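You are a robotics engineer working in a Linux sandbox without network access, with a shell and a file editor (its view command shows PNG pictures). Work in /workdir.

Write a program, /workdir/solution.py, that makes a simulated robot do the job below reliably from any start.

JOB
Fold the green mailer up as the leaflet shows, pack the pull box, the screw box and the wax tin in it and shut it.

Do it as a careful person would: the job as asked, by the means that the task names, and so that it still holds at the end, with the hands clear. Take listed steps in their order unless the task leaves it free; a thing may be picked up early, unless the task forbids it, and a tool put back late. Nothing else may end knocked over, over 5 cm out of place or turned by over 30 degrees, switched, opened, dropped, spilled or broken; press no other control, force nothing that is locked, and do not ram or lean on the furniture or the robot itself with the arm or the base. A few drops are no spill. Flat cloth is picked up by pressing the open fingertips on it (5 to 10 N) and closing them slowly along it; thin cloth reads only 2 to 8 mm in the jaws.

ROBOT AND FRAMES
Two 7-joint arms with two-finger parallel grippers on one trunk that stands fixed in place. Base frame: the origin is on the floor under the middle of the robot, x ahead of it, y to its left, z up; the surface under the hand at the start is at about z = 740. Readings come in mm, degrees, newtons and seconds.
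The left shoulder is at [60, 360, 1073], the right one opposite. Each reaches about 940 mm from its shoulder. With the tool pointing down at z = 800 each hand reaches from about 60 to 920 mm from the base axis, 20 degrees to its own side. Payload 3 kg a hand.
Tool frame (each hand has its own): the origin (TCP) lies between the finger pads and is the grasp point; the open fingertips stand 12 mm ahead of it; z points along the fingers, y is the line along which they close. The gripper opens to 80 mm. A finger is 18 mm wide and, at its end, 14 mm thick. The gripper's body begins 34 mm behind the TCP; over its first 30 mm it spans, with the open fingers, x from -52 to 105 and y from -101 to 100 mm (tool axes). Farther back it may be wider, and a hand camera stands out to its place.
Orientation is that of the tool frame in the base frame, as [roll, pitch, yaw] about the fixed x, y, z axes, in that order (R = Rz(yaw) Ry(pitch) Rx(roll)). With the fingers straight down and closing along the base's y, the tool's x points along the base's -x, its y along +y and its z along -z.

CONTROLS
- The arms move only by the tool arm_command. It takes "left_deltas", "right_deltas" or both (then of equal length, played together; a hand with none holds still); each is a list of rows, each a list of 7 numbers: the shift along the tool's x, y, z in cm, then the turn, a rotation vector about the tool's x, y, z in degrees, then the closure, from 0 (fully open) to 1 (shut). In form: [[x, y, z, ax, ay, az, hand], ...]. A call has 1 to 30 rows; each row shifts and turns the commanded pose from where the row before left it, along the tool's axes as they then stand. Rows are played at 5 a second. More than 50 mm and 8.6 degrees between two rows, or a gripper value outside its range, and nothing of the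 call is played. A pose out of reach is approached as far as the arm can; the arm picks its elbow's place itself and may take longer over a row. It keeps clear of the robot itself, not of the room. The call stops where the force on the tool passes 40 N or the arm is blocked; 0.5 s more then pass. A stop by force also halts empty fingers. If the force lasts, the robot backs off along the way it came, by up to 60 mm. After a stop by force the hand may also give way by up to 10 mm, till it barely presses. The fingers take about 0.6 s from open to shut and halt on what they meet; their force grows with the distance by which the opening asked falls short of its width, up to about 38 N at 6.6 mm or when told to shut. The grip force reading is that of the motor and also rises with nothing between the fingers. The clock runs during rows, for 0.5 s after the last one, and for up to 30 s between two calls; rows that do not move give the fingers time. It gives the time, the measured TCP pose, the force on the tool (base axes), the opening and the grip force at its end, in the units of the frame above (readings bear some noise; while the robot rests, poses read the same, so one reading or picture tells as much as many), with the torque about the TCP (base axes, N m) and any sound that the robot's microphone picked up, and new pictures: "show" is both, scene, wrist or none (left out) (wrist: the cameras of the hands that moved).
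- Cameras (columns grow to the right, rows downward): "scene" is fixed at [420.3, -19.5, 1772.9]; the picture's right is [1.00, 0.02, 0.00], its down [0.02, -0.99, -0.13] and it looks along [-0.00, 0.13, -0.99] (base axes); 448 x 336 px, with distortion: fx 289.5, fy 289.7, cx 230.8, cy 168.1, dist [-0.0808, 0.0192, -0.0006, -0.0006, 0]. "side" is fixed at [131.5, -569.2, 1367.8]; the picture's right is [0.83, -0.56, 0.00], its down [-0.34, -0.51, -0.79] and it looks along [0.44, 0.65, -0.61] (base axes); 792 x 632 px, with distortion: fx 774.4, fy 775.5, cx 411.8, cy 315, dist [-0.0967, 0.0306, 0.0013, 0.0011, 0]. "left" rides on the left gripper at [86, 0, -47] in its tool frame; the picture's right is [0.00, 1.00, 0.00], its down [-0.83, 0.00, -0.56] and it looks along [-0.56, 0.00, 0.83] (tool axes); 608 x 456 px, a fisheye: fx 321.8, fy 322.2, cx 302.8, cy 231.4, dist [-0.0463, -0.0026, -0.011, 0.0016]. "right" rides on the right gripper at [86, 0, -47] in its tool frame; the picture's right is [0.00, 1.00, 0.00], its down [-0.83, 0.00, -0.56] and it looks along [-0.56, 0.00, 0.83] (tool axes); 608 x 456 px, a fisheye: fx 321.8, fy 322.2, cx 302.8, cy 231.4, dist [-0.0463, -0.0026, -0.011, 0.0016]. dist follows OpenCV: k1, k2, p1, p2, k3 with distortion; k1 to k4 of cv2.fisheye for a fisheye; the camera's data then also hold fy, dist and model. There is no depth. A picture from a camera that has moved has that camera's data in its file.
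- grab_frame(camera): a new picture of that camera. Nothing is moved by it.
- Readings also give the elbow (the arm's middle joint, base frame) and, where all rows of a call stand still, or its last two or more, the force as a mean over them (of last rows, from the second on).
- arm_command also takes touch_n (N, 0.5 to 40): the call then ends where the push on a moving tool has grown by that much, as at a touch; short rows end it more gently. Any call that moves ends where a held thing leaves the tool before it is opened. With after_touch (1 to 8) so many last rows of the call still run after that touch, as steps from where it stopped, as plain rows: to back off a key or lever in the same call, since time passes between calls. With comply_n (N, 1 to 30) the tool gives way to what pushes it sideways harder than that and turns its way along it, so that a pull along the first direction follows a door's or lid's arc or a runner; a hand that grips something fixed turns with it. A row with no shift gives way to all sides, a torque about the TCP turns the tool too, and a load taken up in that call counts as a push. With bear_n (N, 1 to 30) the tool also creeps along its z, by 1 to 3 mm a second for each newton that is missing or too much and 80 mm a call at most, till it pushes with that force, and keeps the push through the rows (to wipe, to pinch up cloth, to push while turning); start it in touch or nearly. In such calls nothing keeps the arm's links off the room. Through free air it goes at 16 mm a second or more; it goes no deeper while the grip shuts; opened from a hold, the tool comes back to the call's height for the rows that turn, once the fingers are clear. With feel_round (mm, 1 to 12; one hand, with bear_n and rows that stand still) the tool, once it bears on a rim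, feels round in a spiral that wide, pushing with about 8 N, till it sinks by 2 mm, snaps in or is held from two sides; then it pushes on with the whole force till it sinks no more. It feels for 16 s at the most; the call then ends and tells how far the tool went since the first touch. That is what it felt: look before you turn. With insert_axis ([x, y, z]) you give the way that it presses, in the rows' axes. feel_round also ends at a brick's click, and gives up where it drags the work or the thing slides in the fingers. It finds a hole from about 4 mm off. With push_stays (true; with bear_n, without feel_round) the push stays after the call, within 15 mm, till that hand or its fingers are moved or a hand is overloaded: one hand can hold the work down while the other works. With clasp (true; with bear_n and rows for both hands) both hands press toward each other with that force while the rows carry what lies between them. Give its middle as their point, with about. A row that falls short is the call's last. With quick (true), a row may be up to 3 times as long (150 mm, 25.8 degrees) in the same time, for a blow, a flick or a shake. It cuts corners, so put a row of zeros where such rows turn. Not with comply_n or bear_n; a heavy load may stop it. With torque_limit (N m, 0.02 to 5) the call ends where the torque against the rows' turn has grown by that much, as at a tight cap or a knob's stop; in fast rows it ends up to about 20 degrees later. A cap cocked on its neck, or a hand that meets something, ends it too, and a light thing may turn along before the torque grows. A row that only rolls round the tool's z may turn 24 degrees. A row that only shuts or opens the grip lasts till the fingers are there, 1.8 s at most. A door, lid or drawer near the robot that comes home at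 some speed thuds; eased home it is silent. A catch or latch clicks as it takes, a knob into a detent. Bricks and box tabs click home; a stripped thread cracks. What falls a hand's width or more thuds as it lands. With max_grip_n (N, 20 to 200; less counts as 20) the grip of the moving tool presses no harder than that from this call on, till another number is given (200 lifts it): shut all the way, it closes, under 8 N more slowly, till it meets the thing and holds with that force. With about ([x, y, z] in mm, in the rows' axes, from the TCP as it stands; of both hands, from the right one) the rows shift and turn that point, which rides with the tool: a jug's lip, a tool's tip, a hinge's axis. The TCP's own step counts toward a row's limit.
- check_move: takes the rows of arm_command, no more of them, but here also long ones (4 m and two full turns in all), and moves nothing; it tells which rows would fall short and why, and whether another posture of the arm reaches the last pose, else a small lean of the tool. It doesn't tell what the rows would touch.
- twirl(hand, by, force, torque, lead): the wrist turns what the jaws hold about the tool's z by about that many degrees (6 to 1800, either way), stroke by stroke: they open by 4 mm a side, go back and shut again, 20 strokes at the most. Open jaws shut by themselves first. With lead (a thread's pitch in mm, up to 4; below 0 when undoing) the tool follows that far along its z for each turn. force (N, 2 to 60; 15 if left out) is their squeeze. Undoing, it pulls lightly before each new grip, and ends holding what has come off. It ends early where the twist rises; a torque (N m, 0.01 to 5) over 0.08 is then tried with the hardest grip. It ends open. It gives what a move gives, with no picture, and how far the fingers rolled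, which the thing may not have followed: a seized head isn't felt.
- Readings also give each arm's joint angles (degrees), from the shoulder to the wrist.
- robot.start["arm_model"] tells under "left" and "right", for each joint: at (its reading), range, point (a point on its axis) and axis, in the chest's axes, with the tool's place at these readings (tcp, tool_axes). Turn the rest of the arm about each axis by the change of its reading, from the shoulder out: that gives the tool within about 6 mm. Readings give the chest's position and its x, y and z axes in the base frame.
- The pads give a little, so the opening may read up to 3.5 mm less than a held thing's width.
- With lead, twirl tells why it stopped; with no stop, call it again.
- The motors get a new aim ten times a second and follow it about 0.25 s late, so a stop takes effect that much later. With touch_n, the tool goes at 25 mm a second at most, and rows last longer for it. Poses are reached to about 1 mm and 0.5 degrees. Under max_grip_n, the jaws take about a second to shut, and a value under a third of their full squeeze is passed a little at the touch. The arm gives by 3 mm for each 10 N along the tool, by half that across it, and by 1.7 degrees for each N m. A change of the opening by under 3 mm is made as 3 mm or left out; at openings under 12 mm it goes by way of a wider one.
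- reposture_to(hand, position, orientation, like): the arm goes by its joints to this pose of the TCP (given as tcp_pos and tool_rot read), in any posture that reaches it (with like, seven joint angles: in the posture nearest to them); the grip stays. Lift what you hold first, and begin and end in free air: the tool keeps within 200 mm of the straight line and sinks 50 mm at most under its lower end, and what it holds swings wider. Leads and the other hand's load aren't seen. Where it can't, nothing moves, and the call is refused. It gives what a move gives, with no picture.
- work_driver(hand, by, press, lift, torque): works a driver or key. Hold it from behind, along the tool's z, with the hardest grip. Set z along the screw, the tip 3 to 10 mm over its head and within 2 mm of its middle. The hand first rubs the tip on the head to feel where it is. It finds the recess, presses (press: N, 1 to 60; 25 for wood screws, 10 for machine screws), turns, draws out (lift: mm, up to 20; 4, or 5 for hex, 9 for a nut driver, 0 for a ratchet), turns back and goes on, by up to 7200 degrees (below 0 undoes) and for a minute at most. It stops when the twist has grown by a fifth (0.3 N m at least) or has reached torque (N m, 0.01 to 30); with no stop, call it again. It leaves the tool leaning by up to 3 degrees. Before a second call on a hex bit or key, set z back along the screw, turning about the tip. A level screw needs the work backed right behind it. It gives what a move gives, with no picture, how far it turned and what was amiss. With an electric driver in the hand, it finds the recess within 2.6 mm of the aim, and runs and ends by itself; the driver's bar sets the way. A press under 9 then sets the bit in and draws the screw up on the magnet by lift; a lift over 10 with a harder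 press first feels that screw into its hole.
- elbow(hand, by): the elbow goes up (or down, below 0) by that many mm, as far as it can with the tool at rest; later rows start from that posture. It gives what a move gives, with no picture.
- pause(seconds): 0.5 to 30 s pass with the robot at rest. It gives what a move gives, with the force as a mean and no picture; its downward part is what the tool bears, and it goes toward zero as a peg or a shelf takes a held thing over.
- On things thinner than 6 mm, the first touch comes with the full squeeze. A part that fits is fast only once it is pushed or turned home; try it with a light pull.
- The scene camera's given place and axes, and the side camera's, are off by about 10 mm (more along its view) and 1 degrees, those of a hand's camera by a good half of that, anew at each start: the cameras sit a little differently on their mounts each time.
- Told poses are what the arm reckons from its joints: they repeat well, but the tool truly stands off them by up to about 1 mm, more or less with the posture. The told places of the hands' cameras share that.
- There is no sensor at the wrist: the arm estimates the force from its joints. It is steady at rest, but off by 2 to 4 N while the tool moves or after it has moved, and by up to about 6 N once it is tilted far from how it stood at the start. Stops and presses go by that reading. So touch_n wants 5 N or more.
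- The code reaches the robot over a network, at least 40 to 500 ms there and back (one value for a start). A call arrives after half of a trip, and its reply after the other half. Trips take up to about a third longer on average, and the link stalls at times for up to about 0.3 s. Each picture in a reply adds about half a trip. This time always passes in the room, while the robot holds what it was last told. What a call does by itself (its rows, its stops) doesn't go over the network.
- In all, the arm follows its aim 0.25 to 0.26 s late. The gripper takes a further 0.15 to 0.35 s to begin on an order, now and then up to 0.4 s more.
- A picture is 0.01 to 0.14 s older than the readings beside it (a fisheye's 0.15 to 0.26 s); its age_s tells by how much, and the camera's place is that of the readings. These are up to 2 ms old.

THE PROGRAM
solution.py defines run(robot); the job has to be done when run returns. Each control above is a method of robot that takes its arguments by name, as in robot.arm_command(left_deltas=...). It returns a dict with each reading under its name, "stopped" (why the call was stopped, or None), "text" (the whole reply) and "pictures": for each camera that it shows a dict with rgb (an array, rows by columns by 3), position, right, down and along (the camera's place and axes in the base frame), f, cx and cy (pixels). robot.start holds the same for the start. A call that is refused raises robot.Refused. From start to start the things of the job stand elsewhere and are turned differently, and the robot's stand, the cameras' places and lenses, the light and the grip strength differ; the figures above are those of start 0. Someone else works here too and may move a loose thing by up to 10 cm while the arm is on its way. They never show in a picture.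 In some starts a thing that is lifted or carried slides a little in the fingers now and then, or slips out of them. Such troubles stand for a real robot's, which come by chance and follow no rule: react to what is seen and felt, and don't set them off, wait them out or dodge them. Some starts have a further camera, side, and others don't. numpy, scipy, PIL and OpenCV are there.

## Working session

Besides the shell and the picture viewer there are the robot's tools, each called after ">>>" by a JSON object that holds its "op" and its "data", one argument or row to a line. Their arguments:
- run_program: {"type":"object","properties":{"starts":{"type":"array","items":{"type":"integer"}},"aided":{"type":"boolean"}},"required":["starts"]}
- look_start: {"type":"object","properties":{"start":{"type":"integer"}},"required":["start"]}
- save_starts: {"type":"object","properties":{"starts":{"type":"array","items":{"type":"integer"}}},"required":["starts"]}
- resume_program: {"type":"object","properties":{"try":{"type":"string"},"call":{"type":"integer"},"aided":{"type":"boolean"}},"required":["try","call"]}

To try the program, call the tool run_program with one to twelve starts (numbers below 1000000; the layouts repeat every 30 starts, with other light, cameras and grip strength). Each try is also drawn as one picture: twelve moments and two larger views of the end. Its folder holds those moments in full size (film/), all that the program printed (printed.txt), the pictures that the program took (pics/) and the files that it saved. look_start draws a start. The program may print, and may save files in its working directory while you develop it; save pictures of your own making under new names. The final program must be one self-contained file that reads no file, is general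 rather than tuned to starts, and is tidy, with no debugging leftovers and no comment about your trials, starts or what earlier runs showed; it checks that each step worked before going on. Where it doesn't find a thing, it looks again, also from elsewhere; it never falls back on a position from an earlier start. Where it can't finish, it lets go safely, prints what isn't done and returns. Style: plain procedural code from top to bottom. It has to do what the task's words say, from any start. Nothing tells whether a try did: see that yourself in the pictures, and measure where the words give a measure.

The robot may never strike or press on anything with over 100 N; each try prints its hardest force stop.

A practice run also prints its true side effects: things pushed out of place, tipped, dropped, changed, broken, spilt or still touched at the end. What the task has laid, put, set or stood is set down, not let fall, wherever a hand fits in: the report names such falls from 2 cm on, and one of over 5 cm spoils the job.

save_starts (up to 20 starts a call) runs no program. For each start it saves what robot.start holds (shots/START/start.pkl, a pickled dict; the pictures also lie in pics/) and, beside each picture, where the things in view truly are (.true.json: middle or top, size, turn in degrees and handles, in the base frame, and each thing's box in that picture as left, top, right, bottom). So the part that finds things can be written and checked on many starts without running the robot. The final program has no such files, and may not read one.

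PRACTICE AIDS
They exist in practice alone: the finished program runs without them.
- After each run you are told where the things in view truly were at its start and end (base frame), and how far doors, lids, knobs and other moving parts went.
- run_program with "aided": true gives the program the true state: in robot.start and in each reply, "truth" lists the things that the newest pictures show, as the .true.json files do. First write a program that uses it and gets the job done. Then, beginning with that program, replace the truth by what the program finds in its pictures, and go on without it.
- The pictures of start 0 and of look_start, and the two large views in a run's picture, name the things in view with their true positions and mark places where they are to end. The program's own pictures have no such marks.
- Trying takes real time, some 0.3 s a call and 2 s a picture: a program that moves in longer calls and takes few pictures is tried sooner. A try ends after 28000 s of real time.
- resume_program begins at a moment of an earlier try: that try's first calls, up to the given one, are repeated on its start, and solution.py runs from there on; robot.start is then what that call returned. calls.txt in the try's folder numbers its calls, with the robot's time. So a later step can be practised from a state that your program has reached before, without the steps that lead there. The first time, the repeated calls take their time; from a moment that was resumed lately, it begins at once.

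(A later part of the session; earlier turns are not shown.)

```bash
cd /workdir; ls; wc -l src/*; cat mk.sh; cat dev/dbg.py
```

```text
dev
mk.sh
pics
runs
shots
solution.py
src
start0
view
  222 src/1_base.py
  288 src/2_vision.py
  220 src/3_prepare.py
  251 src/4_tray.py
  177 src/5_lid.py
   40 src/9_run.py
 1198 total
# sh mk.sh FIRST LAST TRIES [run folder]  -> debug build;  sh mk.sh final -> clean build
if [ "$1" = final ]; then cat src/*.py > solution.py; exit; fi
cat src/*.py dev/dbg.py > solution.py
python - "$@" >> solution.py <<'P'
import sys,base64
f,l,t=map(int,sys.argv[1:4]); st=None
if len(sys.argv)>4:
    st=base64.b64encode(open(f'runs/{sys.argv[4]}/state_{f-1}.pkl','rb').read()).decode()
    import re
    tm=[x.split()[2] for x in open(f'runs/{sys.argv[4]}/log.txt') if x.startswith(f'== {f-1} ')][0]
    print([x.strip() for x in open(f'runs/{sys.argv[4]}/calls.txt') if abs(float(x.split()[1])-float(tm))<3],tm,file=sys.stderr)
print(f'FIRST, LAST, TRIES, STATE = {f}, {l}, {t}, {st!r}')
P


# ======== debug layer
import pickle, time
import builtins
def print(*a):
    with open('log.txt', 'a') as f: builtins.print(*a, file=f)
np.set_printoptions(precision=1, suppress=True, linewidth=200)
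TN = {'front': 'front wall', 'back': 'back wall', 'lid': 'lid', 'flap': 'tuck flap', 'left wing': 'left lid wing', 'right wing': 'right lid wing'}
def short(n): return ''.join(w[0] for w in n.split()).upper() if ' ' in n else n
D = {'T': {}, 'n': 0, 'save': True}
def _truth(r):
    if r.get('truth'): D['T'] = {t['name'].replace('green mailer ', ''): t for t in r['truth']}
def tstr():
    T = D['T']; m = T.get('green mailer')
    return (f"({m['centre'][0]:.0f},{m['centre'][1]:.0f},{m['centre'][2]:.0f},{wrap(m['yaw'] + 90):.0f},t{m['tilt']}) " if m else '') + ' '.join(
        f"{short(n)}={T[TN.get(n, n)]['now']:.0f}" for n in PANELS if TN.get(n, n) in T and abs(T[TN.get(n, n)]['now']) > 1.5)
def mstr(m): return f"({m['x']:.1f},{m['y']:.1f},{m['yaw']:.1f}) " + ' '.join(f"{short(n)}={m[n]:.0f}" for n in S['loose'])
_note = note
def note(r):
    _note(r); _truth(r)
    odd = [l for l in r['text'].split('\n') if not l.startswith(('left_', 'right_', 'time_s', 'chest', 'truth', 'left joints', 'right joints', 'stops so far')) and l.strip()]
    if odd: print('  TEXT', r['time_s'], ' '.join(odd)[:240])
    if D.get('trace'):
        import inspect
        f = [x for x in inspect.stack()[1:] if x.function not in ('play', 'go', 'go_both', 'shift', 'grip', 'rest', 'swing', 'ready', 'rise', 'stand_by', 'photograph')][0]
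        print(f"  {r['time_s']:.0f} {f.function}:{f.lineno}", *(f"{h[0]}{mailer_frame()[1].T @ (measured(h)[0] - mailer_frame()[0])} w{r[h + '_width']} F{np.linalg.norm(r[h + '_force']):.0f}" for h in HANDS), tstr())
def photograph(*hands):
    rest(0.5); out = []
    for h in hands:
        r = S['robot'].grab_frame(camera=h); T0 = D['T']; _truth(r); D['T'] = {**T0, **D['T']}
        out.append(make_view(h, r['pictures'][h]))
        if D['save']: pickle.dump(dict(hand=h, pic=r['pictures'][h], truth=D['T'], model=dict(S['model']), loose=list(S['loose'])), open(f"v{D['n']:03d}.pkl", 'wb'))
        D['n'] += 1
    return out
_refine = refine
def refine(views, model, spread, *a, **k):
    m, q = _refine(views, model, spread, *a, **k)
    print(f"  fit v{D['n'] - 1} q={q:.2f}", mstr(m), '|', tstr())
    if ('left', 0) in spread: print('  mount', *(np.round([m[h, i] for i in range(6)], 2).tolist() for h in HANDS))
    return m, q
_match, _spot = match, spot
def match(*a):
    r = _match(*a)
    if a[5] == 1: D['sc'].append(round(float(r[0]), 2))
    return r
def spot(views, name, *a, **k):
    D['sc'] = []; r = _spot(views, name, *a, **k); t = D['T'].get(name)
    print(f"  spot v{D['n'] - 1}", name, r, D['sc'], '|', t and (t['centre'], t['yaw'], t['tilt']))
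    return r
def keep(tag):
    st = {k: v for k, v in S.items() if k not in ('robot', 'reading', 'views')}
    pickle.dump(st, open(f"state_{tag}.pkl", 'wb')); print('==', tag, S['reading']['time_s'])
D['trace'] = True
def run(robot):
    import traceback
    begin(robot); D['robot'] = robot
    if STATE:
        import base64; aim0 = S['aim']; S.update(pickle.loads(base64.b64decode(STATE))); D['n'] = 100
    for number, (title, step, arguments) in enumerate(STEPS):
        if not FIRST <= number <= LAST: continue
        for _ in range(TRIES):
            try:
                step(*arguments); keep(number)
                if number == 0: print({k: S[k] for k in ('work', 'flat', 'crease', 'stand')})
                break
            except (Setback, robot.Refused) as problem:
                print(f'Could not {title}: {problem}', traceback.format_exc().split('\n')[3:-2:3]); builtins.print(f'Could not {title}: {problem}')
                if TRIES > 1: withdraw()
        else: return
    builtins.print('ok')
```

```bash
cd /workdir; cat src/1_base.py src/2_vision.py
```

```text
"""Folds the green mailer, packs the pull box, the screw box and the wax tin in it and shuts it.

Lengths are in mm and angles in degrees. Most places are given in the mailer's frame: u runs from the middle
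of its floor toward the lid, v to the left and w up from the table. A side is +1 (left) or -1 (right).
Creases spring back by about half, so each is bent well past its final angle and held there for a while.
"""
import re

import cv2
import numpy as np
from scipy.spatial.transform import Rotation

TABLE = 740.0
HANDS = ('left', 'right')
SIDE = {'left': 1, 'right': -1}
OTHER = {'left': 'right', 'right': 'left'}
ELBOW_UP = [10, 0, 0, 135, 0, 45, 10]
UP, ACROSS = np.array([0., 0., 1.]), np.array([0., 1., 0.])
DWELL = 20
THINGS = {'pull box': (110, 48, 27), 'screw box': (56, 36, 17), 'wax tin': (49, 49, 18)}

# What is known: the last readings, each hand's aim, the scene's model and the things' places.
S = {}


class Setback(Exception):
    """A step did not go as planned."""


def require(condition, problem):
    if not condition:
        raise Setback(problem)


# ---------------------------------------------------------------- geometry

def sind(angle):
    return np.sin(np.radians(angle))


def cosd(angle):
    return np.cos(np.radians(angle))


def wrap(angle, period=360):
    return (angle + period / 2) % period - period / 2


def rot(axis, angle):
    return cv2.Rodrigues(np.asarray(axis, float) * np.radians(angle))[0]


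def axes(z, x):
    return np.column_stack([x, np.cross(z, x), z])


def downward(heading, pitch=0, roll=0):
    """Fingers down with the camera toward the heading; the tips then swing toward the tool's x and y."""
    return axes(-UP, [cosd(heading), sind(heading), 0]) @ rot([0, 1, 0], pitch) @ rot([1, 0, 0], -roll)


def astride(angle, side):
    """Fingers astride a panel that has risen by this angle from lying toward the front."""
    return axes([cosd(angle), 0, -sind(angle)], [0, side, 0])


def from_side(side, lean, roll):
    """The wrist leans out to a side; the camera is on top at roll 0 and in front at roll 90."""
    top = np.array([0, -side * cosd(lean), sind(lean)])
    return axes([0, -side * sind(lean), -cosd(lean)], cosd(roll) * top - [sind(roll), 0, 0])


def put(point, R, local=(0, 0, 12), opening=None):
    """The waypoint that brings a point of the tool to a place."""
    return np.asarray(point, float) - R @ local, R, opening


def touch(point, normal, R, local=(0, 0, 12), half=(9, 14), opening=None):
    """The waypoint at which a fingertip of this half size just meets a panel through the point."""
    slant = np.abs(R.T @ normal)
    return put(np.add(point, np.multiply(normal, 1.5 + slant[:2] @ half)), R, local, opening)


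# ---------------------------------------------------------------- motion

def measured(hand):
    reading = S['reading']
    return np.array(reading[hand + '_tcp_pos']), Rotation.from_euler('xyz', reading[hand + '_tool_rot'], True).as_matrix()


def width(hand):
    return S['reading'][hand + '_width']


def note(reading):
    S['reading'], S['views'] = reading, None
    S['clicks'] += sum(line.count('click') for line in reading['text'].splitlines() if line.startswith('heard'))


def rest(seconds):
    note(S['robot'].pause(seconds=seconds))


def subdivide(paths, step, turn):
    """Cuts the hands' waypoints (place, axes, opening; None keeps one) into poses one row apart."""
    poses = {hand: [S['aim'][hand]] for hand in paths}
    for waypoints in zip(*paths.values()):
        legs, count = {}, 1
        for hand, waypoint in zip(paths, waypoints):
            last = poses[hand][-1]
            p, R, opening = (old if new is None else new for old, new in zip(last, waypoint))
            shift, spin = p - last[0], Rotation.from_matrix(last[1].T @ R).as_rotvec(True)
            count = int(max(count, np.ceil(np.linalg.norm(shift) / step - 1e-6), np.ceil(np.linalg.norm(spin) / turn - 1e-6)))
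            legs[hand] = last[0], last[1], shift, spin, opening
        for hand, (p, R, shift, spin, opening) in legs.items():
            poses[hand] += [(p + shift * k / count, R @ rot(spin, k / count), opening) for k in range(1, count + 1)]
    return poses


def row(before, after):
    shift = before[1].T @ (after[0] - before[0]) / 10
    spin = Rotation.from_matrix(before[1].T @ after[1]).as_rotvec(True)
    return [float(value) for value in (*shift, *spin, 1 - after[2] / 80)]


def play(paths, step=35, turn=8):
    """Moves the hands together through waypoints in the base frame."""
    poses = subdivide(paths, step, turn)
    for first in range(0, len(next(iter(poses.values()))) - 1, 30):
        parts = {hand: path[first:first + 31] for hand, path in poses.items()}
        note(S['robot'].arm_command(**{hand + '_deltas': list(map(row, part, part[1:])) for hand, part in parts.items()}))
        stop = S['reading']['stopped'] or ('out of reach' if 'out of reach' in S['reading']['text'] else None)
        for hand, part in parts.items():
            S['aim'][hand] = (*measured(hand), part[-1][2]) if stop else part[-1]
        if stop:
            require('held thing left' in stop, stop)
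            done = first + int(re.search(r'\d+', stop).group())
            return play({hand: path[done:] for hand, path in poses.items()}, step, turn)


def mailer_frame():
    model = S['model']
    return np.array([model['x'], model['y'], TABLE]), rot(UP, model['yaw'])


def to_base(waypoint):
    (origin, turn), (p, R, opening) = mailer_frame(), waypoint
    return None if p is None else origin + turn @ p, None if R is None else turn @ R, opening


def aim(hand):
    """The hand's commanded place and axes in the mailer's frame."""
    (origin, turn), (p, R, _) = mailer_frame(), S['aim'][hand]
    return turn.T @ (p - origin), turn.T @ R


def lag(hand):
    """How far the hand stands off its commanded place, in the mailer's frame."""
    return mailer_frame()[1].T @ (measured(hand)[0] - S['aim'][hand][0])


def go_both(paths, **pace):
    play({hand: [to_base(waypoint) for waypoint in path] for hand, path in paths.items()}, **pace)


def go(hand, *waypoints, **pace):
    """Moves one hand through waypoints in the mailer's frame."""
    go_both({hand: waypoints}, **pace)


def shift(hand, *offsets, **pace):
    """Moves one hand through places counted from where it is, in the mailer's axes."""
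    go(hand, *[(aim(hand)[0] + offset, None, None) for offset in offsets], **pace)


def grip(hand, opening):
    play({hand: [(None, None, opening)]})


def swing(hand, waypoint):
    """Takes an empty hand by its joints to a high waypoint in the base frame, with the elbow up."""
    p, R, opening = waypoint
    if np.linalg.norm(S['aim'][hand][0] - p) > 0.1 or not np.allclose(S['aim'][hand][1], R, atol=1e-3):
        orientation = Rotation.from_matrix(R).as_euler('xyz', True).tolist()
        note(S['robot'].reposture_to(hand=hand, position=list(map(float, p)), orientation=orientation, like=ELBOW_UP))
        S['aim'][hand] = (*measured(hand), S['aim'][hand][2]) if S['reading']['stopped'] else (np.array(p, float), R, S['aim'][hand][2])
        require(not S['reading']['stopped'], S['reading']['stopped'])
    if opening != S['aim'][hand][2]:
        grip(hand, opening)


def rise(hand, height=280):
    p = S['aim'][hand][0]
    if p[2] < TABLE + height - 1:
        play({hand: [(np.array([p[0], p[1], TABLE + height]), None, None)]})


def ready(hand, place, R, opening):
    """Lifts an empty hand and sets it at a high place in the mailer's frame."""
    rise(hand, min(place[2], 250))
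    swing(hand, to_base((place, R, opening)))


def withdraw():
    """Lets go and backs both hands out to their sides, well above the table."""
    for hand in HANDS:
        opening = min(80, width(hand) + 12)
        S['aim'][hand] = (*S['aim'][hand][:2], opening)
        p, R, _ = S['aim'][hand]
        for waypoint in [(p, R, opening), (p - 50 * R[:, 2], R, opening)] if p[2] < TABLE + 260 else []:
            try:
                play({hand: [waypoint]}, step=10)
            except (Setback, S['robot'].Refused) as problem:
                print(f'The {hand} hand could not back out: {problem}')
    for hand in HANDS:
        try:
            rise(hand)
            play({hand: [(np.array([500, 300 * SIDE[hand], TABLE + 310]), None, None)]})
        except (Setback, S['robot'].Refused) as problem:
            print(f'The {hand} hand could not leave: {problem}')


# ---------------------------------------------------------------- the mailer's shape

def rim(corners):
    """Points along a closed outline, about 6 mm apart."""
    corners = np.array(corners, float)
    return np.vstack([np.linspace(a, b, int(np.linalg.norm(b - a) // 6) + 1, endpoint=False)
                      for a, b in zip(corners, np.roll(corners, -1, 0))])


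def blank_panels():
    """Each panel's parent, a point of its hinge, its direction from there and its outline in the flat blank."""
    def both_halves(half):
        return rim(half + [(u, -v) for u, v in reversed(half)])

    panels = {
        'floor': (None, (0, 0), (1, 0), both_halves([(-56.5, 93.5), (56.5, 93.5)])),
        'front': ('floor', (-56.5, 0), (-1, 0), both_halves([(-105, 3), (-109, 8), (-114.5, 10), (-114.5, 90.5), (-56.5, 90.5)])),
        'back': ('floor', (56.5, 0), (1, 0), both_halves([(56.5, 90.5), (115.5, 90.5)])),
        'lid': ('back', (115.5, 0), (1, 0), both_halves([(115.5, 82), (225, 82)])),
        'flap': ('lid', (225, 0), (1, 0), both_halves([(225, 78), (258, 78), (268, 75), (275, 68), (278, 58)]))}
    side_panels = {
        'front ear': ('front', 90, [(-112.5, 90), (-110.5, 116), (-97, 142), (-63, 142), (-59.5, 138), (-59.5, 90)]),
        'back ear': ('back', 90, [(59.5, 90), (59.5, 138), (63, 142), (98, 142), (112, 116), (113.5, 90)]),
        'wing': ('lid', 82, [(119, 82), (121, 92), (127, 103), (137, 113), (150, 123), (165, 132), (202, 132), (218, 82)]),
        'outer wall': ('floor', 93.5, [(-58, 93.5), (-58, 153), (58, 153), (58, 93.5)]),
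        'wall top': ('outer wall', 153, [(-54.5, 153), (-54.5, 160), (54.5, 160), (54.5, 153)]),
        'inner wall': ('wall top', 160, [(-54.3, 160), (-51, 216), (51, 216), (54.3, 160)])}
    for hand, side in SIDE.items():
        for name, (parent, v, corners) in side_panels.items():
            parent = parent if parent in panels else f'{hand} {parent}'
            panels[f'{hand} {name}'] = parent, (0, side * v), (0, side), rim(corners) * [1, side]
    return panels


PANELS = blank_panels()


def faces(model, eye):
    """The outline of each panel's face that is turned to the eye, in the base frame."""
    placed = {None: (rot(UP, model['yaw']), np.array([model['x'], model['y'], TABLE + 1.5]))}
    outlines = []
    for name, (parent, hinge, outward, points) in PANELS.items():
        R, origin = placed[parent]
        fold, hinge = rot([outward[1], -outward[0], 0], model[name]), np.array([*hinge, 0])
        R, origin = placed[name] = R @ fold, origin + R @ (hinge - fold @ hinge)
        outlines.append(origin + points @ R[:, :2].T + 1.5 * np.sign((eye - origin) @ R[:, 2]) * R[:, 2])
    return outlines


# ---------------------------------------------------------------- pictures

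def make_view(hand, picture):
    """Adds to a picture its brightness and two tints, which shadows hardly change; the table's wood reads zero."""
    rgb = cv2.GaussianBlur(picture['rgb'].astype(np.float32), (0, 0), 0.7) + 4
    logs = np.log(rgb)
    tone = np.dstack([logs[..., 1], logs[..., 1] - logs[..., 0], logs[..., 1] - logs[..., 2]])
    wood = (tone[..., 1] < 0) & (tone[..., 2] - tone[..., 1] > 0.45)
    require(wood.sum() > 2000, 'the table is not in view')
    level = np.median(tone[wood], axis=0)
    tone -= level
    rows, columns = np.indices(wood.shape)
    valid = np.hypot(columns - picture['cx'], rows - picture['cy']) < 0.94 * picture['f']
    vote = valid * ((tone[..., 1] > 0.5) * 1.0 - ((tone[..., 1] < 0.12) & (tone[..., 2] > -0.25)))
    return dict(picture, hand=hand, position=np.array(picture['position'], float),
                axes=np.column_stack([picture[axis] for axis in ('right', 'down', 'along')]),
                tone=tone * valid[..., None], vote=vote.astype(np.float32),
                green=rgb[..., 1] - rgb[..., 0] * np.exp(level[1]))


def photograph(*hands):
    rest(0.5)
    return [make_view(hand, S['robot'].grab_frame(camera=hand)['pictures'][hand]) for hand in hands]


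def project(view, points, model):
    """Where points lie in a fisheye picture, allowing for how the camera truly sits on its mount."""
    mount = [model[view['hand'], k] for k in range(6)]
    local = ((points - view['position']) @ view['axes'] - mount[:3]) @ rot(mount[3:], 1)
    radius = np.hypot(local[..., 0], local[..., 1]) + 1e-9
    angle = np.arctan2(radius, local[..., 2])
    bend = np.polyval([*view['dist'][3::-1], 1], np.minimum(angle, 1.3) ** 2)
    return local[..., :2] * (angle * bend / radius)[..., None] * [view['f'], view['fy']] + [view['cx'], view['cy']]


def sample(image, pixels):
    return cv2.remap(image, pixels.astype(np.float32), None, cv2.INTER_LINEAR)


def top_view(view, layer, xs, ys, height=0):
    """A layer of a picture as it lies on a level plane; rows follow ys and columns follow xs."""
    points = np.dstack([*np.meshgrid(xs, ys), np.full((len(ys), len(xs)), TABLE + height)])
    return sample(view[layer], project(view, points, S['model']))


# ---------------------------------------------------------------- fitting the mailer to pictures

SPLITS = np.cumsum([len(panel[3]) for panel in PANELS.values()])[:-1]
NEXT = np.concatenate([np.roll(part, -1) for part in np.split(np.arange(sum(len(p[3]) for p in PANELS.values())), SPLITS)])


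def outline_pixels(view, model):
    return project(view, np.vstack(faces(model, view['position'])), model)


def silhouette(view, pixels):
    mask = np.zeros(view['vote'].shape, np.uint8)
    for outline in np.split(np.int32(pixels * 16), SPLITS):
        cv2.fillPoly(mask, [outline], 1, shift=4)
    return mask


def overlap(views, model):
    """Green pixels less wooden pixels within the model's silhouette."""
    return sum(float(view['vote'][silhouette(view, outline_pixels(view, model)) > 0].sum()) for view in views)


def climb(views, model, spread, scales=(2, 1, 0.5, 0.25)):
    """Roughly fits the model's free values, given with their spreads, by trying steps that shrink."""
    def merit(trial):
        return overlap(views, trial) - 20 * sum(((trial[key] - model[key]) / spread[key]) ** 2 for key in spread)

    best, top = model, merit(model)
    for scale in scales:
        for _ in range(4):
            before = top
            for key in spread:
                for sign in (1, -1):
                    trial = {**best, key: best[key] + sign * scale * spread[key]}
                    score = merit(trial)
                    if score > top:
                        best, top = trial, score
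                        break
            if top == before:
                break
    return best


def find_edges(view, model, reach):
    """Pairs points of the model's silhouette with edges between green and wood that lie within reach.

    Returns their numbers, normals and edge positions, and how many points had only green or wood beside them."""
    pixels = outline_pixels(view, model)
    mask = silhouette(view, pixels)
    middle, along = (pixels + pixels[NEXT]) / 2, pixels[NEXT] - pixels
    normal = along[:, ::-1] * [1, -1] / (np.linalg.norm(along, axis=1, keepdims=True) + 1e-9)
    covered = sample(mask, middle[:, None] + normal[:, None] * np.array([-5, -2.5, 2.5, 5])[:, None]).astype(int)
    outward = covered[:, :2].sum(1) - covered[:, 2:].sum(1)
    normal *= np.sign(outward)[:, None]
    steps = np.arange(-reach - 3, reach + 3.1, 0.5)
    line = middle[:, None] + normal[:, None] * steps[:, None]
    vote, green = sample(view['vote'], line), sample(view['green'], line)
    centre = len(steps) // 2
    clear = (np.abs(outward) == 2) & (np.abs(vote[:, [centre - 6, centre + 6]]).min(1) > 0.5)
    is_edge = (vote[:, :-12] > 0.5) & (vote[:, 12:] < -0.5)
    strength = is_edge * (green[:, 4:-8] - green[:, 8:-4]) * np.exp(-(steps[6:-6] / reach) ** 2)
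    index = np.flatnonzero((np.abs(outward) == 2) & (strength.max(1) > 0))
    start = strength[index].argmax(1)
    profile = green[index[:, None], start[:, None] + np.arange(13)]
    inner, outer = profile[:, :2].mean(1), profile[:, -2:].mean(1)
    share = (profile[:, 2:-2].mean(1) - outer) / np.maximum(inner - outer, 1)
    offset = steps[start + 6] + 4.5 * (np.clip(share, 0, 1) - 0.5)
    return index, normal[index], middle[index] + normal[index] * offset[:, None], clear.sum()


def refine(views, model, spread, expected=None, reaches=(12, 8, 5, 3, 3)):
    """Fits the model's free values to the edges; also returns the share of edges that agree in the worst view."""
    keys, sigma = list(spread), np.array(list(spread.values()), float)
    prior = np.array([(expected or model)[key] for key in keys])
    for reach in reaches:
        edges = [find_edges(view, model, reach) for view in views]

        def misses(trial):
            result = []
            for view, (index, normal, target, _) in zip(views, edges):
                pixels = outline_pixels(view, trial)
                result.append((((pixels[index] + pixels[NEXT[index]]) / 2 - target) * normal).sum(1))
            return result

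        miss = np.concatenate(misses(model))
        slope = np.column_stack([(np.concatenate(misses({**model, key: model[key] + 0.01})) - miss) / 0.01 for key in keys])
        values, change = np.array([model[key] for key in keys]), np.zeros(len(keys))
        for _ in range(4):
            weighted = slope.T / (1 + ((miss + slope @ change) / (reach / 4)) ** 2)
            change = -np.linalg.solve(weighted @ slope + np.diag(sigma ** -2), weighted @ miss + (values - prior) / sigma ** 2)
        model = {**model, **dict(zip(keys, values + change))}
    return model, min((np.abs(miss) < 2).sum() / max(edge[3], 30) for miss, edge in zip(misses(model), edges))


def fit(views):
    """Updates the mailer's place and its loose panels from pictures; tells whether they agree with it."""
    expected = S['model']
    loose = dict.fromkeys(S['loose'], 8)
    for pose in ({'x': 5, 'y': 5, 'yaw': 3}, {'x': 30, 'y': 30, 'yaw': 10}):
        model = climb(views, expected, pose) if pose['x'] > 5 else expected
        model = climb(views, model, {'x': 5, 'y': 5, 'yaw': 3, **loose})
        model, agreement = refine(views, model, {**pose, **loose}, expected)
        if agreement > 0.7:
            S['model'] = model
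            return True
    return False


def stand_by(hand, u=0, v=170, w=280):
    """Sets an empty hand above its side of the mailer, looking across it."""
    ready(hand, [u, v * SIDE[hand], w], downward(90 * SIDE[hand]), 80)


def look(*hands):
    """Finds the mailer anew with these free hands (both, if none is named), from elsewhere if need be."""
    hands = hands or HANDS
    if S['views']:
        return S['views']
    for place in ((0, 170, 280), (-40, 230, 320), (40, 140, 330)):
        for hand in hands:
            stand_by(hand, *place)
        views = photograph(*hands)
        if fit(views):
            S['views'] = views
            return views
    raise Setback('the mailer does not look as it should')


def expect(loose=None, **angles):
    """Notes the angles at which panels should now stand, and whether they are free to stand elsewhere."""
    for name, angle in angles.items():
        name = name.replace('_', ' ')
        S['model'][name] = angle
        S['loose'] = [panel for panel in S['loose'] if panel != name] + [name] * (loose is not False)


# ---------------------------------------------------------------- finding the things to pack

def drawing(name, scale):
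    """A thing's top with its print and a margin of table, in the tones of make_view."""
    length, breadth, _ = THINGS[name]
    x, y = np.meshgrid(*(np.arange(-(size // 2 + 5) // scale * scale, size / 2 + 5 + scale / 2, scale) for size in (length, breadth)))
    x, y = x - x.mean(), y - y.mean()

    def patch(left, right, top, bottom):
        return np.minimum.reduce([x - left, right - x, y - top, bottom - y])

    face = patch(-length / 2, length / 2, -breadth / 2, breadth / 2)
    layers = {
        'pull box': [(face, (0.55, 0.1, -0.16)), (patch(-4, 48, -11, -4), (0.1, 0.09, -0.16)), (patch(-4, 48, 5, 11), (0.35, 0.1, -0.16)),
                     (np.minimum(10.4 - y, 21 * (1 - np.hypot((x + 30) / 19, (y - 10.4) / 24.4))), (-0.1, -0.39, 0.11))],
        'screw box': [(face, (0.8, 0.24, -0.45)), (patch(-22, 22, -7.5, -0.5), (0.35, 0.24, -0.45)),
                      (patch(-16, 16, 5.5, 12), (0.55, 0.24, -0.45)), (patch(-28, 28, -18, -14), (-0.2, 0.7, -0.9))],
        'wax tin': [(24.5 - np.hypot(x, y), (0.15, 0.15, -0.2)), (22 - np.hypot(x, y), (-0.45, 1.2, -0.35)),
                    (patch(-16, 16, -8, -2), (0.05, 0.5, -0.15)), (patch(-14, 14, 4, 9.5), (-0.15, 0.7, -0.2))]}
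    image = np.zeros((*x.shape, 3))
    for depth, tone in layers[name]:
        image += np.clip(depth / (scale + 1) + 0.5, 0, 1)[..., None] * (tone - image)
    return image.astype(np.float32)


def match(view, name, centre, radius, yaws, scale, floor):
    """The best likeness of a thing near a place: its score and its x, y and yaw."""
    weights = np.float32([0.5, 1, 1])
    template = drawing(name, scale) * weights
    energy = ((template - template.mean((0, 1))) ** 2).sum()
    half = int((radius + THINGS[name][0] * 0.6 + 8) / scale)
    steps = scale * np.arange(-half, half + 1)
    image = top_view(view, 'tone', centre[0] + steps, centre[1] - steps, floor + THINGS[name][2]) * weights
    best = 0, None
    for yaw in yaws:
        turned = cv2.warpAffine(image, cv2.getRotationMatrix2D((half, half), -float(yaw), 1), image.shape[:2])
        contrast = cv2.matchTemplate(turned, template, cv2.TM_CCOEFF) / energy
        score = cv2.matchTemplate(turned, template, cv2.TM_CCOEFF_NORMED) * np.clip(contrast / 0.6, 0, 1)
        along, across = np.meshgrid(*(scale * (np.arange(n) - (n - 1) / 2) for n in score.shape[::-1]))
        peak = np.unravel_index(np.argmax(score * (np.hypot(along, across) <= radius)), score.shape)
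        if score[peak] > best[0]:
            place = np.add(centre[:2], rot(UP, yaw)[:2, :2] @ [along[peak], -across[peak]])
            best = score[peak], np.array([*place, yaw])
    return best


def spot(views, name, centre=None, radius=330, floor=0):
    """The x, y and yaw of a thing within a radius of a place (else of where each view looks), or None."""
    best = 0.72, None
    for view in views:
        middle = (560, 0.6 * view['position'][1]) if centre is None else centre
        _, rough = match(view, name, middle, radius, range(0, 360, 12), 3 if centre is None else 2, floor)
        if rough is not None:
            found = match(view, name, rough, 6, rough[2] + np.arange(-9, 9.1, 1), 1, floor)
            best = max(best, found, key=lambda pair: pair[0])
    return best[1]
```

```bash
cd /workdir; cat src/3_prepare.py src/9_run.py
```

```text
# ---------------------------------------------------------------- surveying the table

MAP_X, MAP_Y = np.arange(100, 1100, 5), np.arange(-700, 701, 5)


def overview(x=500):
    """Pictures of the whole table from both hands, each from far out and from near the middle."""
    views = []
    for y in (430, 170):
        for hand, side in SIDE.items():
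            rise(hand, 310)
            swing(hand, (np.array([x, y * side, TABLE + 310]), downward(90 * side), 80))
        views += photograph(*HANDS)
    return views


def find_blank(views):
    """A rough model of the flat blank, set on the largest green patch."""
    green = np.max([top_view(view, 'vote', MAP_X, MAP_Y) for view in views], axis=0) > 0.5
    count, _, stats, centres = cv2.connectedComponentsWithStats(cv2.morphologyEx(np.uint8(green), cv2.MORPH_OPEN, np.ones((3, 3))))
    require(count > 1, 'no green blank is in view')
    centre = centres[1 + stats[1:, cv2.CC_STAT_AREA].argmax()] * 5 + [MAP_X[0], MAP_Y[0]]
    trials = [{**S['model'], 'x': centre[0] - 62 * cosd(yaw), 'y': centre[1] - 62 * sind(yaw), 'yaw': yaw} for yaw in range(-180, 180, 10)]
    trials.sort(key=lambda trial: -overlap(views, trial))
    return max((climb(views, trial, {'x': 20, 'y': 20, 'yaw': 4}) for trial in trials[:4]), key=lambda trial: overlap(views, trial))


def calibrate(views):
    """Finds the blank's place together with how each camera sits, from pictures with different headings."""
    x, y = S['model']['x'], S['model']['y']
    views = list(views)
    for hand, side in SIDE.items():
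        above = S['aim'][hand]
        for place, heading in (([x + 60, y + 110 * side, TABLE + 200], 60), ([max(x - 10, 410), y + 20 * side, TABLE + 200], 180)):
            play({OTHER[hand]: [(np.array([500, y - 330 * side, TABLE + 310]), None, None)]})
            swing(hand, (np.array(place), downward(heading * side), 80))
            views += photograph(hand)
        rise(hand, 310)
        swing(hand, above)
    mounts = {(hand, k): 4 if k < 3 else 0.6 for hand in HANDS for k in range(6)}
    model, agreement = refine(views, S['model'], {'x': 30, 'y': 30, 'yaw': 10, **mounts}, reaches=(24, 24, 16, 8, 5, 3, 3))
    require(agreement > 0.8, 'the pictures of the blank disagree')
    S['model'] = model


def map_table(views):
    """Notes where the table is bare, where its near edge runs and where the leaflet's stand begins."""
    bare = np.uint8(np.min([top_view(view, 'vote', MAP_X, MAP_Y) for view in views], axis=0) < -0.5)
    for outline in faces(S['model'], UP):
        cv2.fillPoly(bare, [np.int32((outline[:, :2] - [MAP_X[0], MAP_Y[0]]) / 5 + 0.5)], 1)
    S['table'] = cv2.morphologyEx(bare, cv2.MORPH_CLOSE, np.ones((15, 15)))
    middle = S['table'][np.abs(MAP_Y) <= 300]
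    behind = (MAP_X > S['model']['x'] + 100) & (middle.min(0) == 0)
    edge = np.median(MAP_X[cv2.erode(middle, np.ones((1, 9)), anchor=(0, 0)).argmax(1)])
    stand = MAP_X[behind.argmax()] if behind.any() else MAP_X[-1]
    S['work'] = max(edge + 85, min(450, stand - 270))
    S['flat'] = max(edge + 70, min(S['work'], stand - 295))
    S['crease'] = max(edge - 25, min(420, stand - 325))
    S['stand'] = stand


def survey():
    for hand, side in SIDE.items():
        rise(hand, 310)
    play({hand: [(np.array([500, 300 * side, TABLE + 330]), None, None)] for hand, side in SIDE.items()})
    views = overview(S['sweeps'].pop(0))
    S['model'] = find_blank(views[2:])
    calibrate(views[2:])
    map_table(views)
    for name in THINGS:
        S['things'][name] = spot(views, name)


# ---------------------------------------------------------------- handling the things

def thing_outline(name):
    (x, y, yaw), (length, breadth, height) = S['things'][name], THINGS[name]
    if name == 'wax tin':
        points = length / 2 * np.column_stack([cosd(np.arange(0, 360, 15)), sind(np.arange(0, 360, 15))])
    else:
        points = rim(np.array([(-1, -1), (1, -1), (1, 1), (-1, 1)]) * [length / 2, breadth / 2])
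    return np.column_stack([points @ rot(UP, yaw)[:2, :2].T + [x, y], np.full(len(points), TABLE + height)])


def obstacles(name):
    """Points of the mailer, of the other things and of the stand's foot."""
    stand = [(S['stand'] + 0.3 * w, y, TABLE + w) for y in range(-300, 301, 15) for w in (30, 100, 250)]
    others = [thing_outline(other) for other, place in S['things'].items() if other != name and place is not None]
    return np.vstack([*faces(S['model'], UP), stand, *others])


def room_to_grasp(name, heading, opening):
    """How near the hand comes to anything else on its way down over a thing."""
    parts = [((-9, 9), (opening / 2, opening / 2 + 22), 4), ((-9, 9), (-opening / 2 - 22, -opening / 2), 4),
             ((-21, 21), (-101, 101), 45), ((-52, 113), (-17, 17), 55)]
    local = (obstacles(name) - [*S['things'][name][:2], TABLE]) @ rot(UP, heading)
    room = np.inf
    for xs, ys, height in parts:
        points = local[local[:, 2] > height, :2]
        gap = np.abs(points - [np.mean(xs), np.mean(ys)]) - [np.ptp(xs) / 2, np.ptp(ys) / 2]
        room = min(room, gap.max(1).min(initial=np.inf))
    return room


def choose_grasp(name, hand, spans):
    """The heading with most room among those that close the fingers on one of these spans of the thing."""
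    yaw, (length, breadth, _) = S['things'][name][2], THINGS[name]
    if name == 'wax tin':
        options = [(heading, length) for heading in range(0, 360, 15)]
    else:
        options = [(yaw + quarter * 90, (breadth, length)[quarter % 2]) for quarter in range(4)]
    options = [(heading, span) for heading, span in options if span in spans]
    return max(options, key=lambda option: min(room_to_grasp(name, option[0], min(80, option[1] + 26)), 12)
               - abs(wrap(option[0] - 150 * SIDE[hand])) / 60 - 99 * (abs(wrap(option[0] - 120 * SIDE[hand])) > 140))


def search(name):
    """Looks over the whole table for a thing, from one place after another."""
    for x in (500, 420, 600):
        S['things'][name] = spot(overview(x), name)
        if S['things'][name] is not None:
            return
    raise Setback(f'the {name} is nowhere to be seen')


def approach(name, spans):
    """Brings the nearer hand close above a thing, looking until it lies where it was last seen."""
    for _ in range(6):
        if S['things'][name] is None:
            search(name)
        place = S['things'][name]
        hand = 'left' if place[1] > 0 else 'right'
        heading, span = choose_grasp(name, hand, spans)
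        above = np.array([*place[:2], TABLE + THINGS[name][2] + 75]), downward(heading), min(80, span + 26)
        if np.linalg.norm(S['aim'][hand][0] - above[0]) > 30 or (S['aim'][hand][1].T @ above[1]).trace() < 2.8:
            if abs(place[1]) < 250:
                swing(OTHER[hand], (np.array([500, -380 * SIDE[hand], TABLE + 310]), downward(-90 * SIDE[hand]), 80))
            rise(hand)
            swing(hand, (np.array([max(place[0], 400), place[1], TABLE + 280]), *above[1:]))
        play({hand: [above]})
        S['things'][name] = seen = spot(photograph(hand), name, place, 130)
        if seen is not None and np.linalg.norm(seen[:2] - place[:2]) < 6:
            turned = 0 if name == 'wax tin' else wrap(seen[2] - place[2], 180)
            if abs(turned) < 8:
                return hand, heading + turned, span
    raise Setback(f'the {name} does not keep its place')


def holds(hand, span):
    return abs(width(hand) + 1 - span) < 4


def pick(name, spans, depth):
    """Takes a thing by its upper part and lifts it just clear of the others."""
    hand, heading, span = approach(name, spans)
    place = np.array([*S['things'][name][:2], TABLE + THINGS[name][2] + 12 - depth])
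    play({hand: [(place + 40 * UP, downward(heading), None), (place, None, None)]}, step=10)
    grip(hand, 0)
    require(holds(hand, span), f'the fingers missed the {name}')
    play({hand: [(place + 25 * UP, None, None)]}, step=8)
    return hand, heading, span


def free_place(name):
    """The nearest bare place for a thing that is out of the way of the folding."""
    side = np.sign(S['things'][name][1])
    reach = THINGS[name][0] / 2 + 20
    margin = cv2.distanceTransform(S['table'], cv2.DIST_L2, 5) * 5
    others = obstacles(name)[:, :2]
    places = [(x, side * y) for x in range(440, 700, 20) for y in range(440, 541, 20)
              if margin[(side.astype(int) * y - MAP_Y[0]) // 5, (x - MAP_X[0]) // 5] > reach + 10
              and np.linalg.norm(others - (x, side * y), axis=1).min() > reach + 30]
    require(places, f'there is no room for the {name}')
    return np.array(min(places, key=lambda place: abs(place[0] - S['things'][name][0]) + 3 * abs(place[1])))


def set_aside(name):
    """Moves a thing out to its side, unless it lies there already."""
    for _ in range(4):
        if S['things'][name] is None:
            search(name)
        if abs(S['things'][name][1]) > 410:
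            return
        hand, heading, span = pick(name, THINGS[name][:2] if name != 'pull box' else [48], 13)
        turn = 0 if name == 'wax tin' else wrap(90 * (name == 'screw box') - S['things'][name][2], 180)
        turn = turn if abs(wrap(heading + turn - 120 * SIDE[hand])) < 140 else 0
        target = np.array([*free_place(name), S['aim'][hand][0][2]])
        play({hand: [(target, downward(heading + turn), None), (target - 24.5 * UP, None, None)]}, step=15)
        grip(hand, min(80, span + 16))
        play({hand: [(target + 50 * UP, None, None)]}, step=15)
        S['things'][name] = spot(photograph(hand), name, target, 130)
        rise(hand)
    require(S['things'][name] is not None and abs(S['things'][name][1]) > 410, f'the {name} is still in the way')


def clear_space():
    for name in ('wax tin', 'screw box', 'pull box'):
        set_aside(name)


def square_blank():
    """Slides the flat blank under two pressed fingertips until it lies square before the robot."""
    for _ in range(4):
        look()
        model = S['model']
        yaw = wrap(model['yaw'])
        if abs(model['x'] - S['flat']) < 6 and abs(model['y']) < 8 and abs(yaw) < 2.5:
            return
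        goal = np.array([S['flat'], 0, TABLE + 12])
        swing('left', (np.array([500, max(model['y'], 0) + 330, TABLE + 310]), downward(90), 80))
        ready('right', [0, 0, 200], downward(210 - yaw / 2), 80)
        go('right', ([0, 0, 24], None, None))
        go('right', ([0, 0, 12], None, None), step=2)
        halfway = np.array([min(S['flat'], model['x']), model['y'] / 2, TABLE + 12])
        play({'right': [(halfway, downward(210 + yaw / 4), None), (goal, downward(210 - yaw / 2), None)]}, step=8, turn=3)
        play({'right': [(goal + 10 * UP, None, None)]}, step=2)
        S['model'] = {**model, 'x': S['flat'], 'y': 0, 'yaw': 0}
    raise Setback('the blank does not come to lie square')


# ---------------------------------------------------------------- the job

STEPS = [
    ('find the mailer', survey, ()),
    ('clear the space round it', clear_space, ()),
    ('lay it square', square_blank, ()),
    ('raise the back wall', bend_back_wall, ()),
    ('raise the front wall', bend_front_wall, ()),
    ('fold the left side', fold_side, ('left',)),
    ('fold the right side', fold_side, ('right',)),
    ('fold the right wing', fold_wing, ('right',)),
    ('fold the left wing', fold_wing, ('left',)),
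    ('fold the flap', fold_flap, ()),
    ('pack the pull box', pack_pull_box, ()),
    ('pack the screw box', pack_in_front, ('screw box', -26.5)),
    ('pack the wax tin', pack_in_front, ('wax tin', 30)),
    ('shut the lid', shut_lid, ())]


def begin(robot):
    S.clear()
    S.update(robot=robot, reading=robot.start, views=None, clicks=0, loose=[], sweeps=[500, 440, 560], things=dict.fromkeys(THINGS))
    S['aim'] = {hand: (*measured(hand), float(np.clip(width(hand), 0, 80))) for hand in HANDS}
    S['model'] = dict.fromkeys(['x', 'y', 'yaw', *PANELS, *((hand, k) for hand in HANDS for k in range(6))], 0.0)


def run(robot):
    begin(robot)
    for number, (title, step, arguments) in enumerate(STEPS):
        for _ in range(3):
            try:
                step(*arguments)
                break
            except (Setback, robot.Refused) as problem:
                print(f'Could not {title}: {problem}')
                withdraw()
        else:
            print('Not done: ' + ', '.join(title for title, _, _ in STEPS[number:]))
            return
    print('The mailer is folded, packed and shut.')
```

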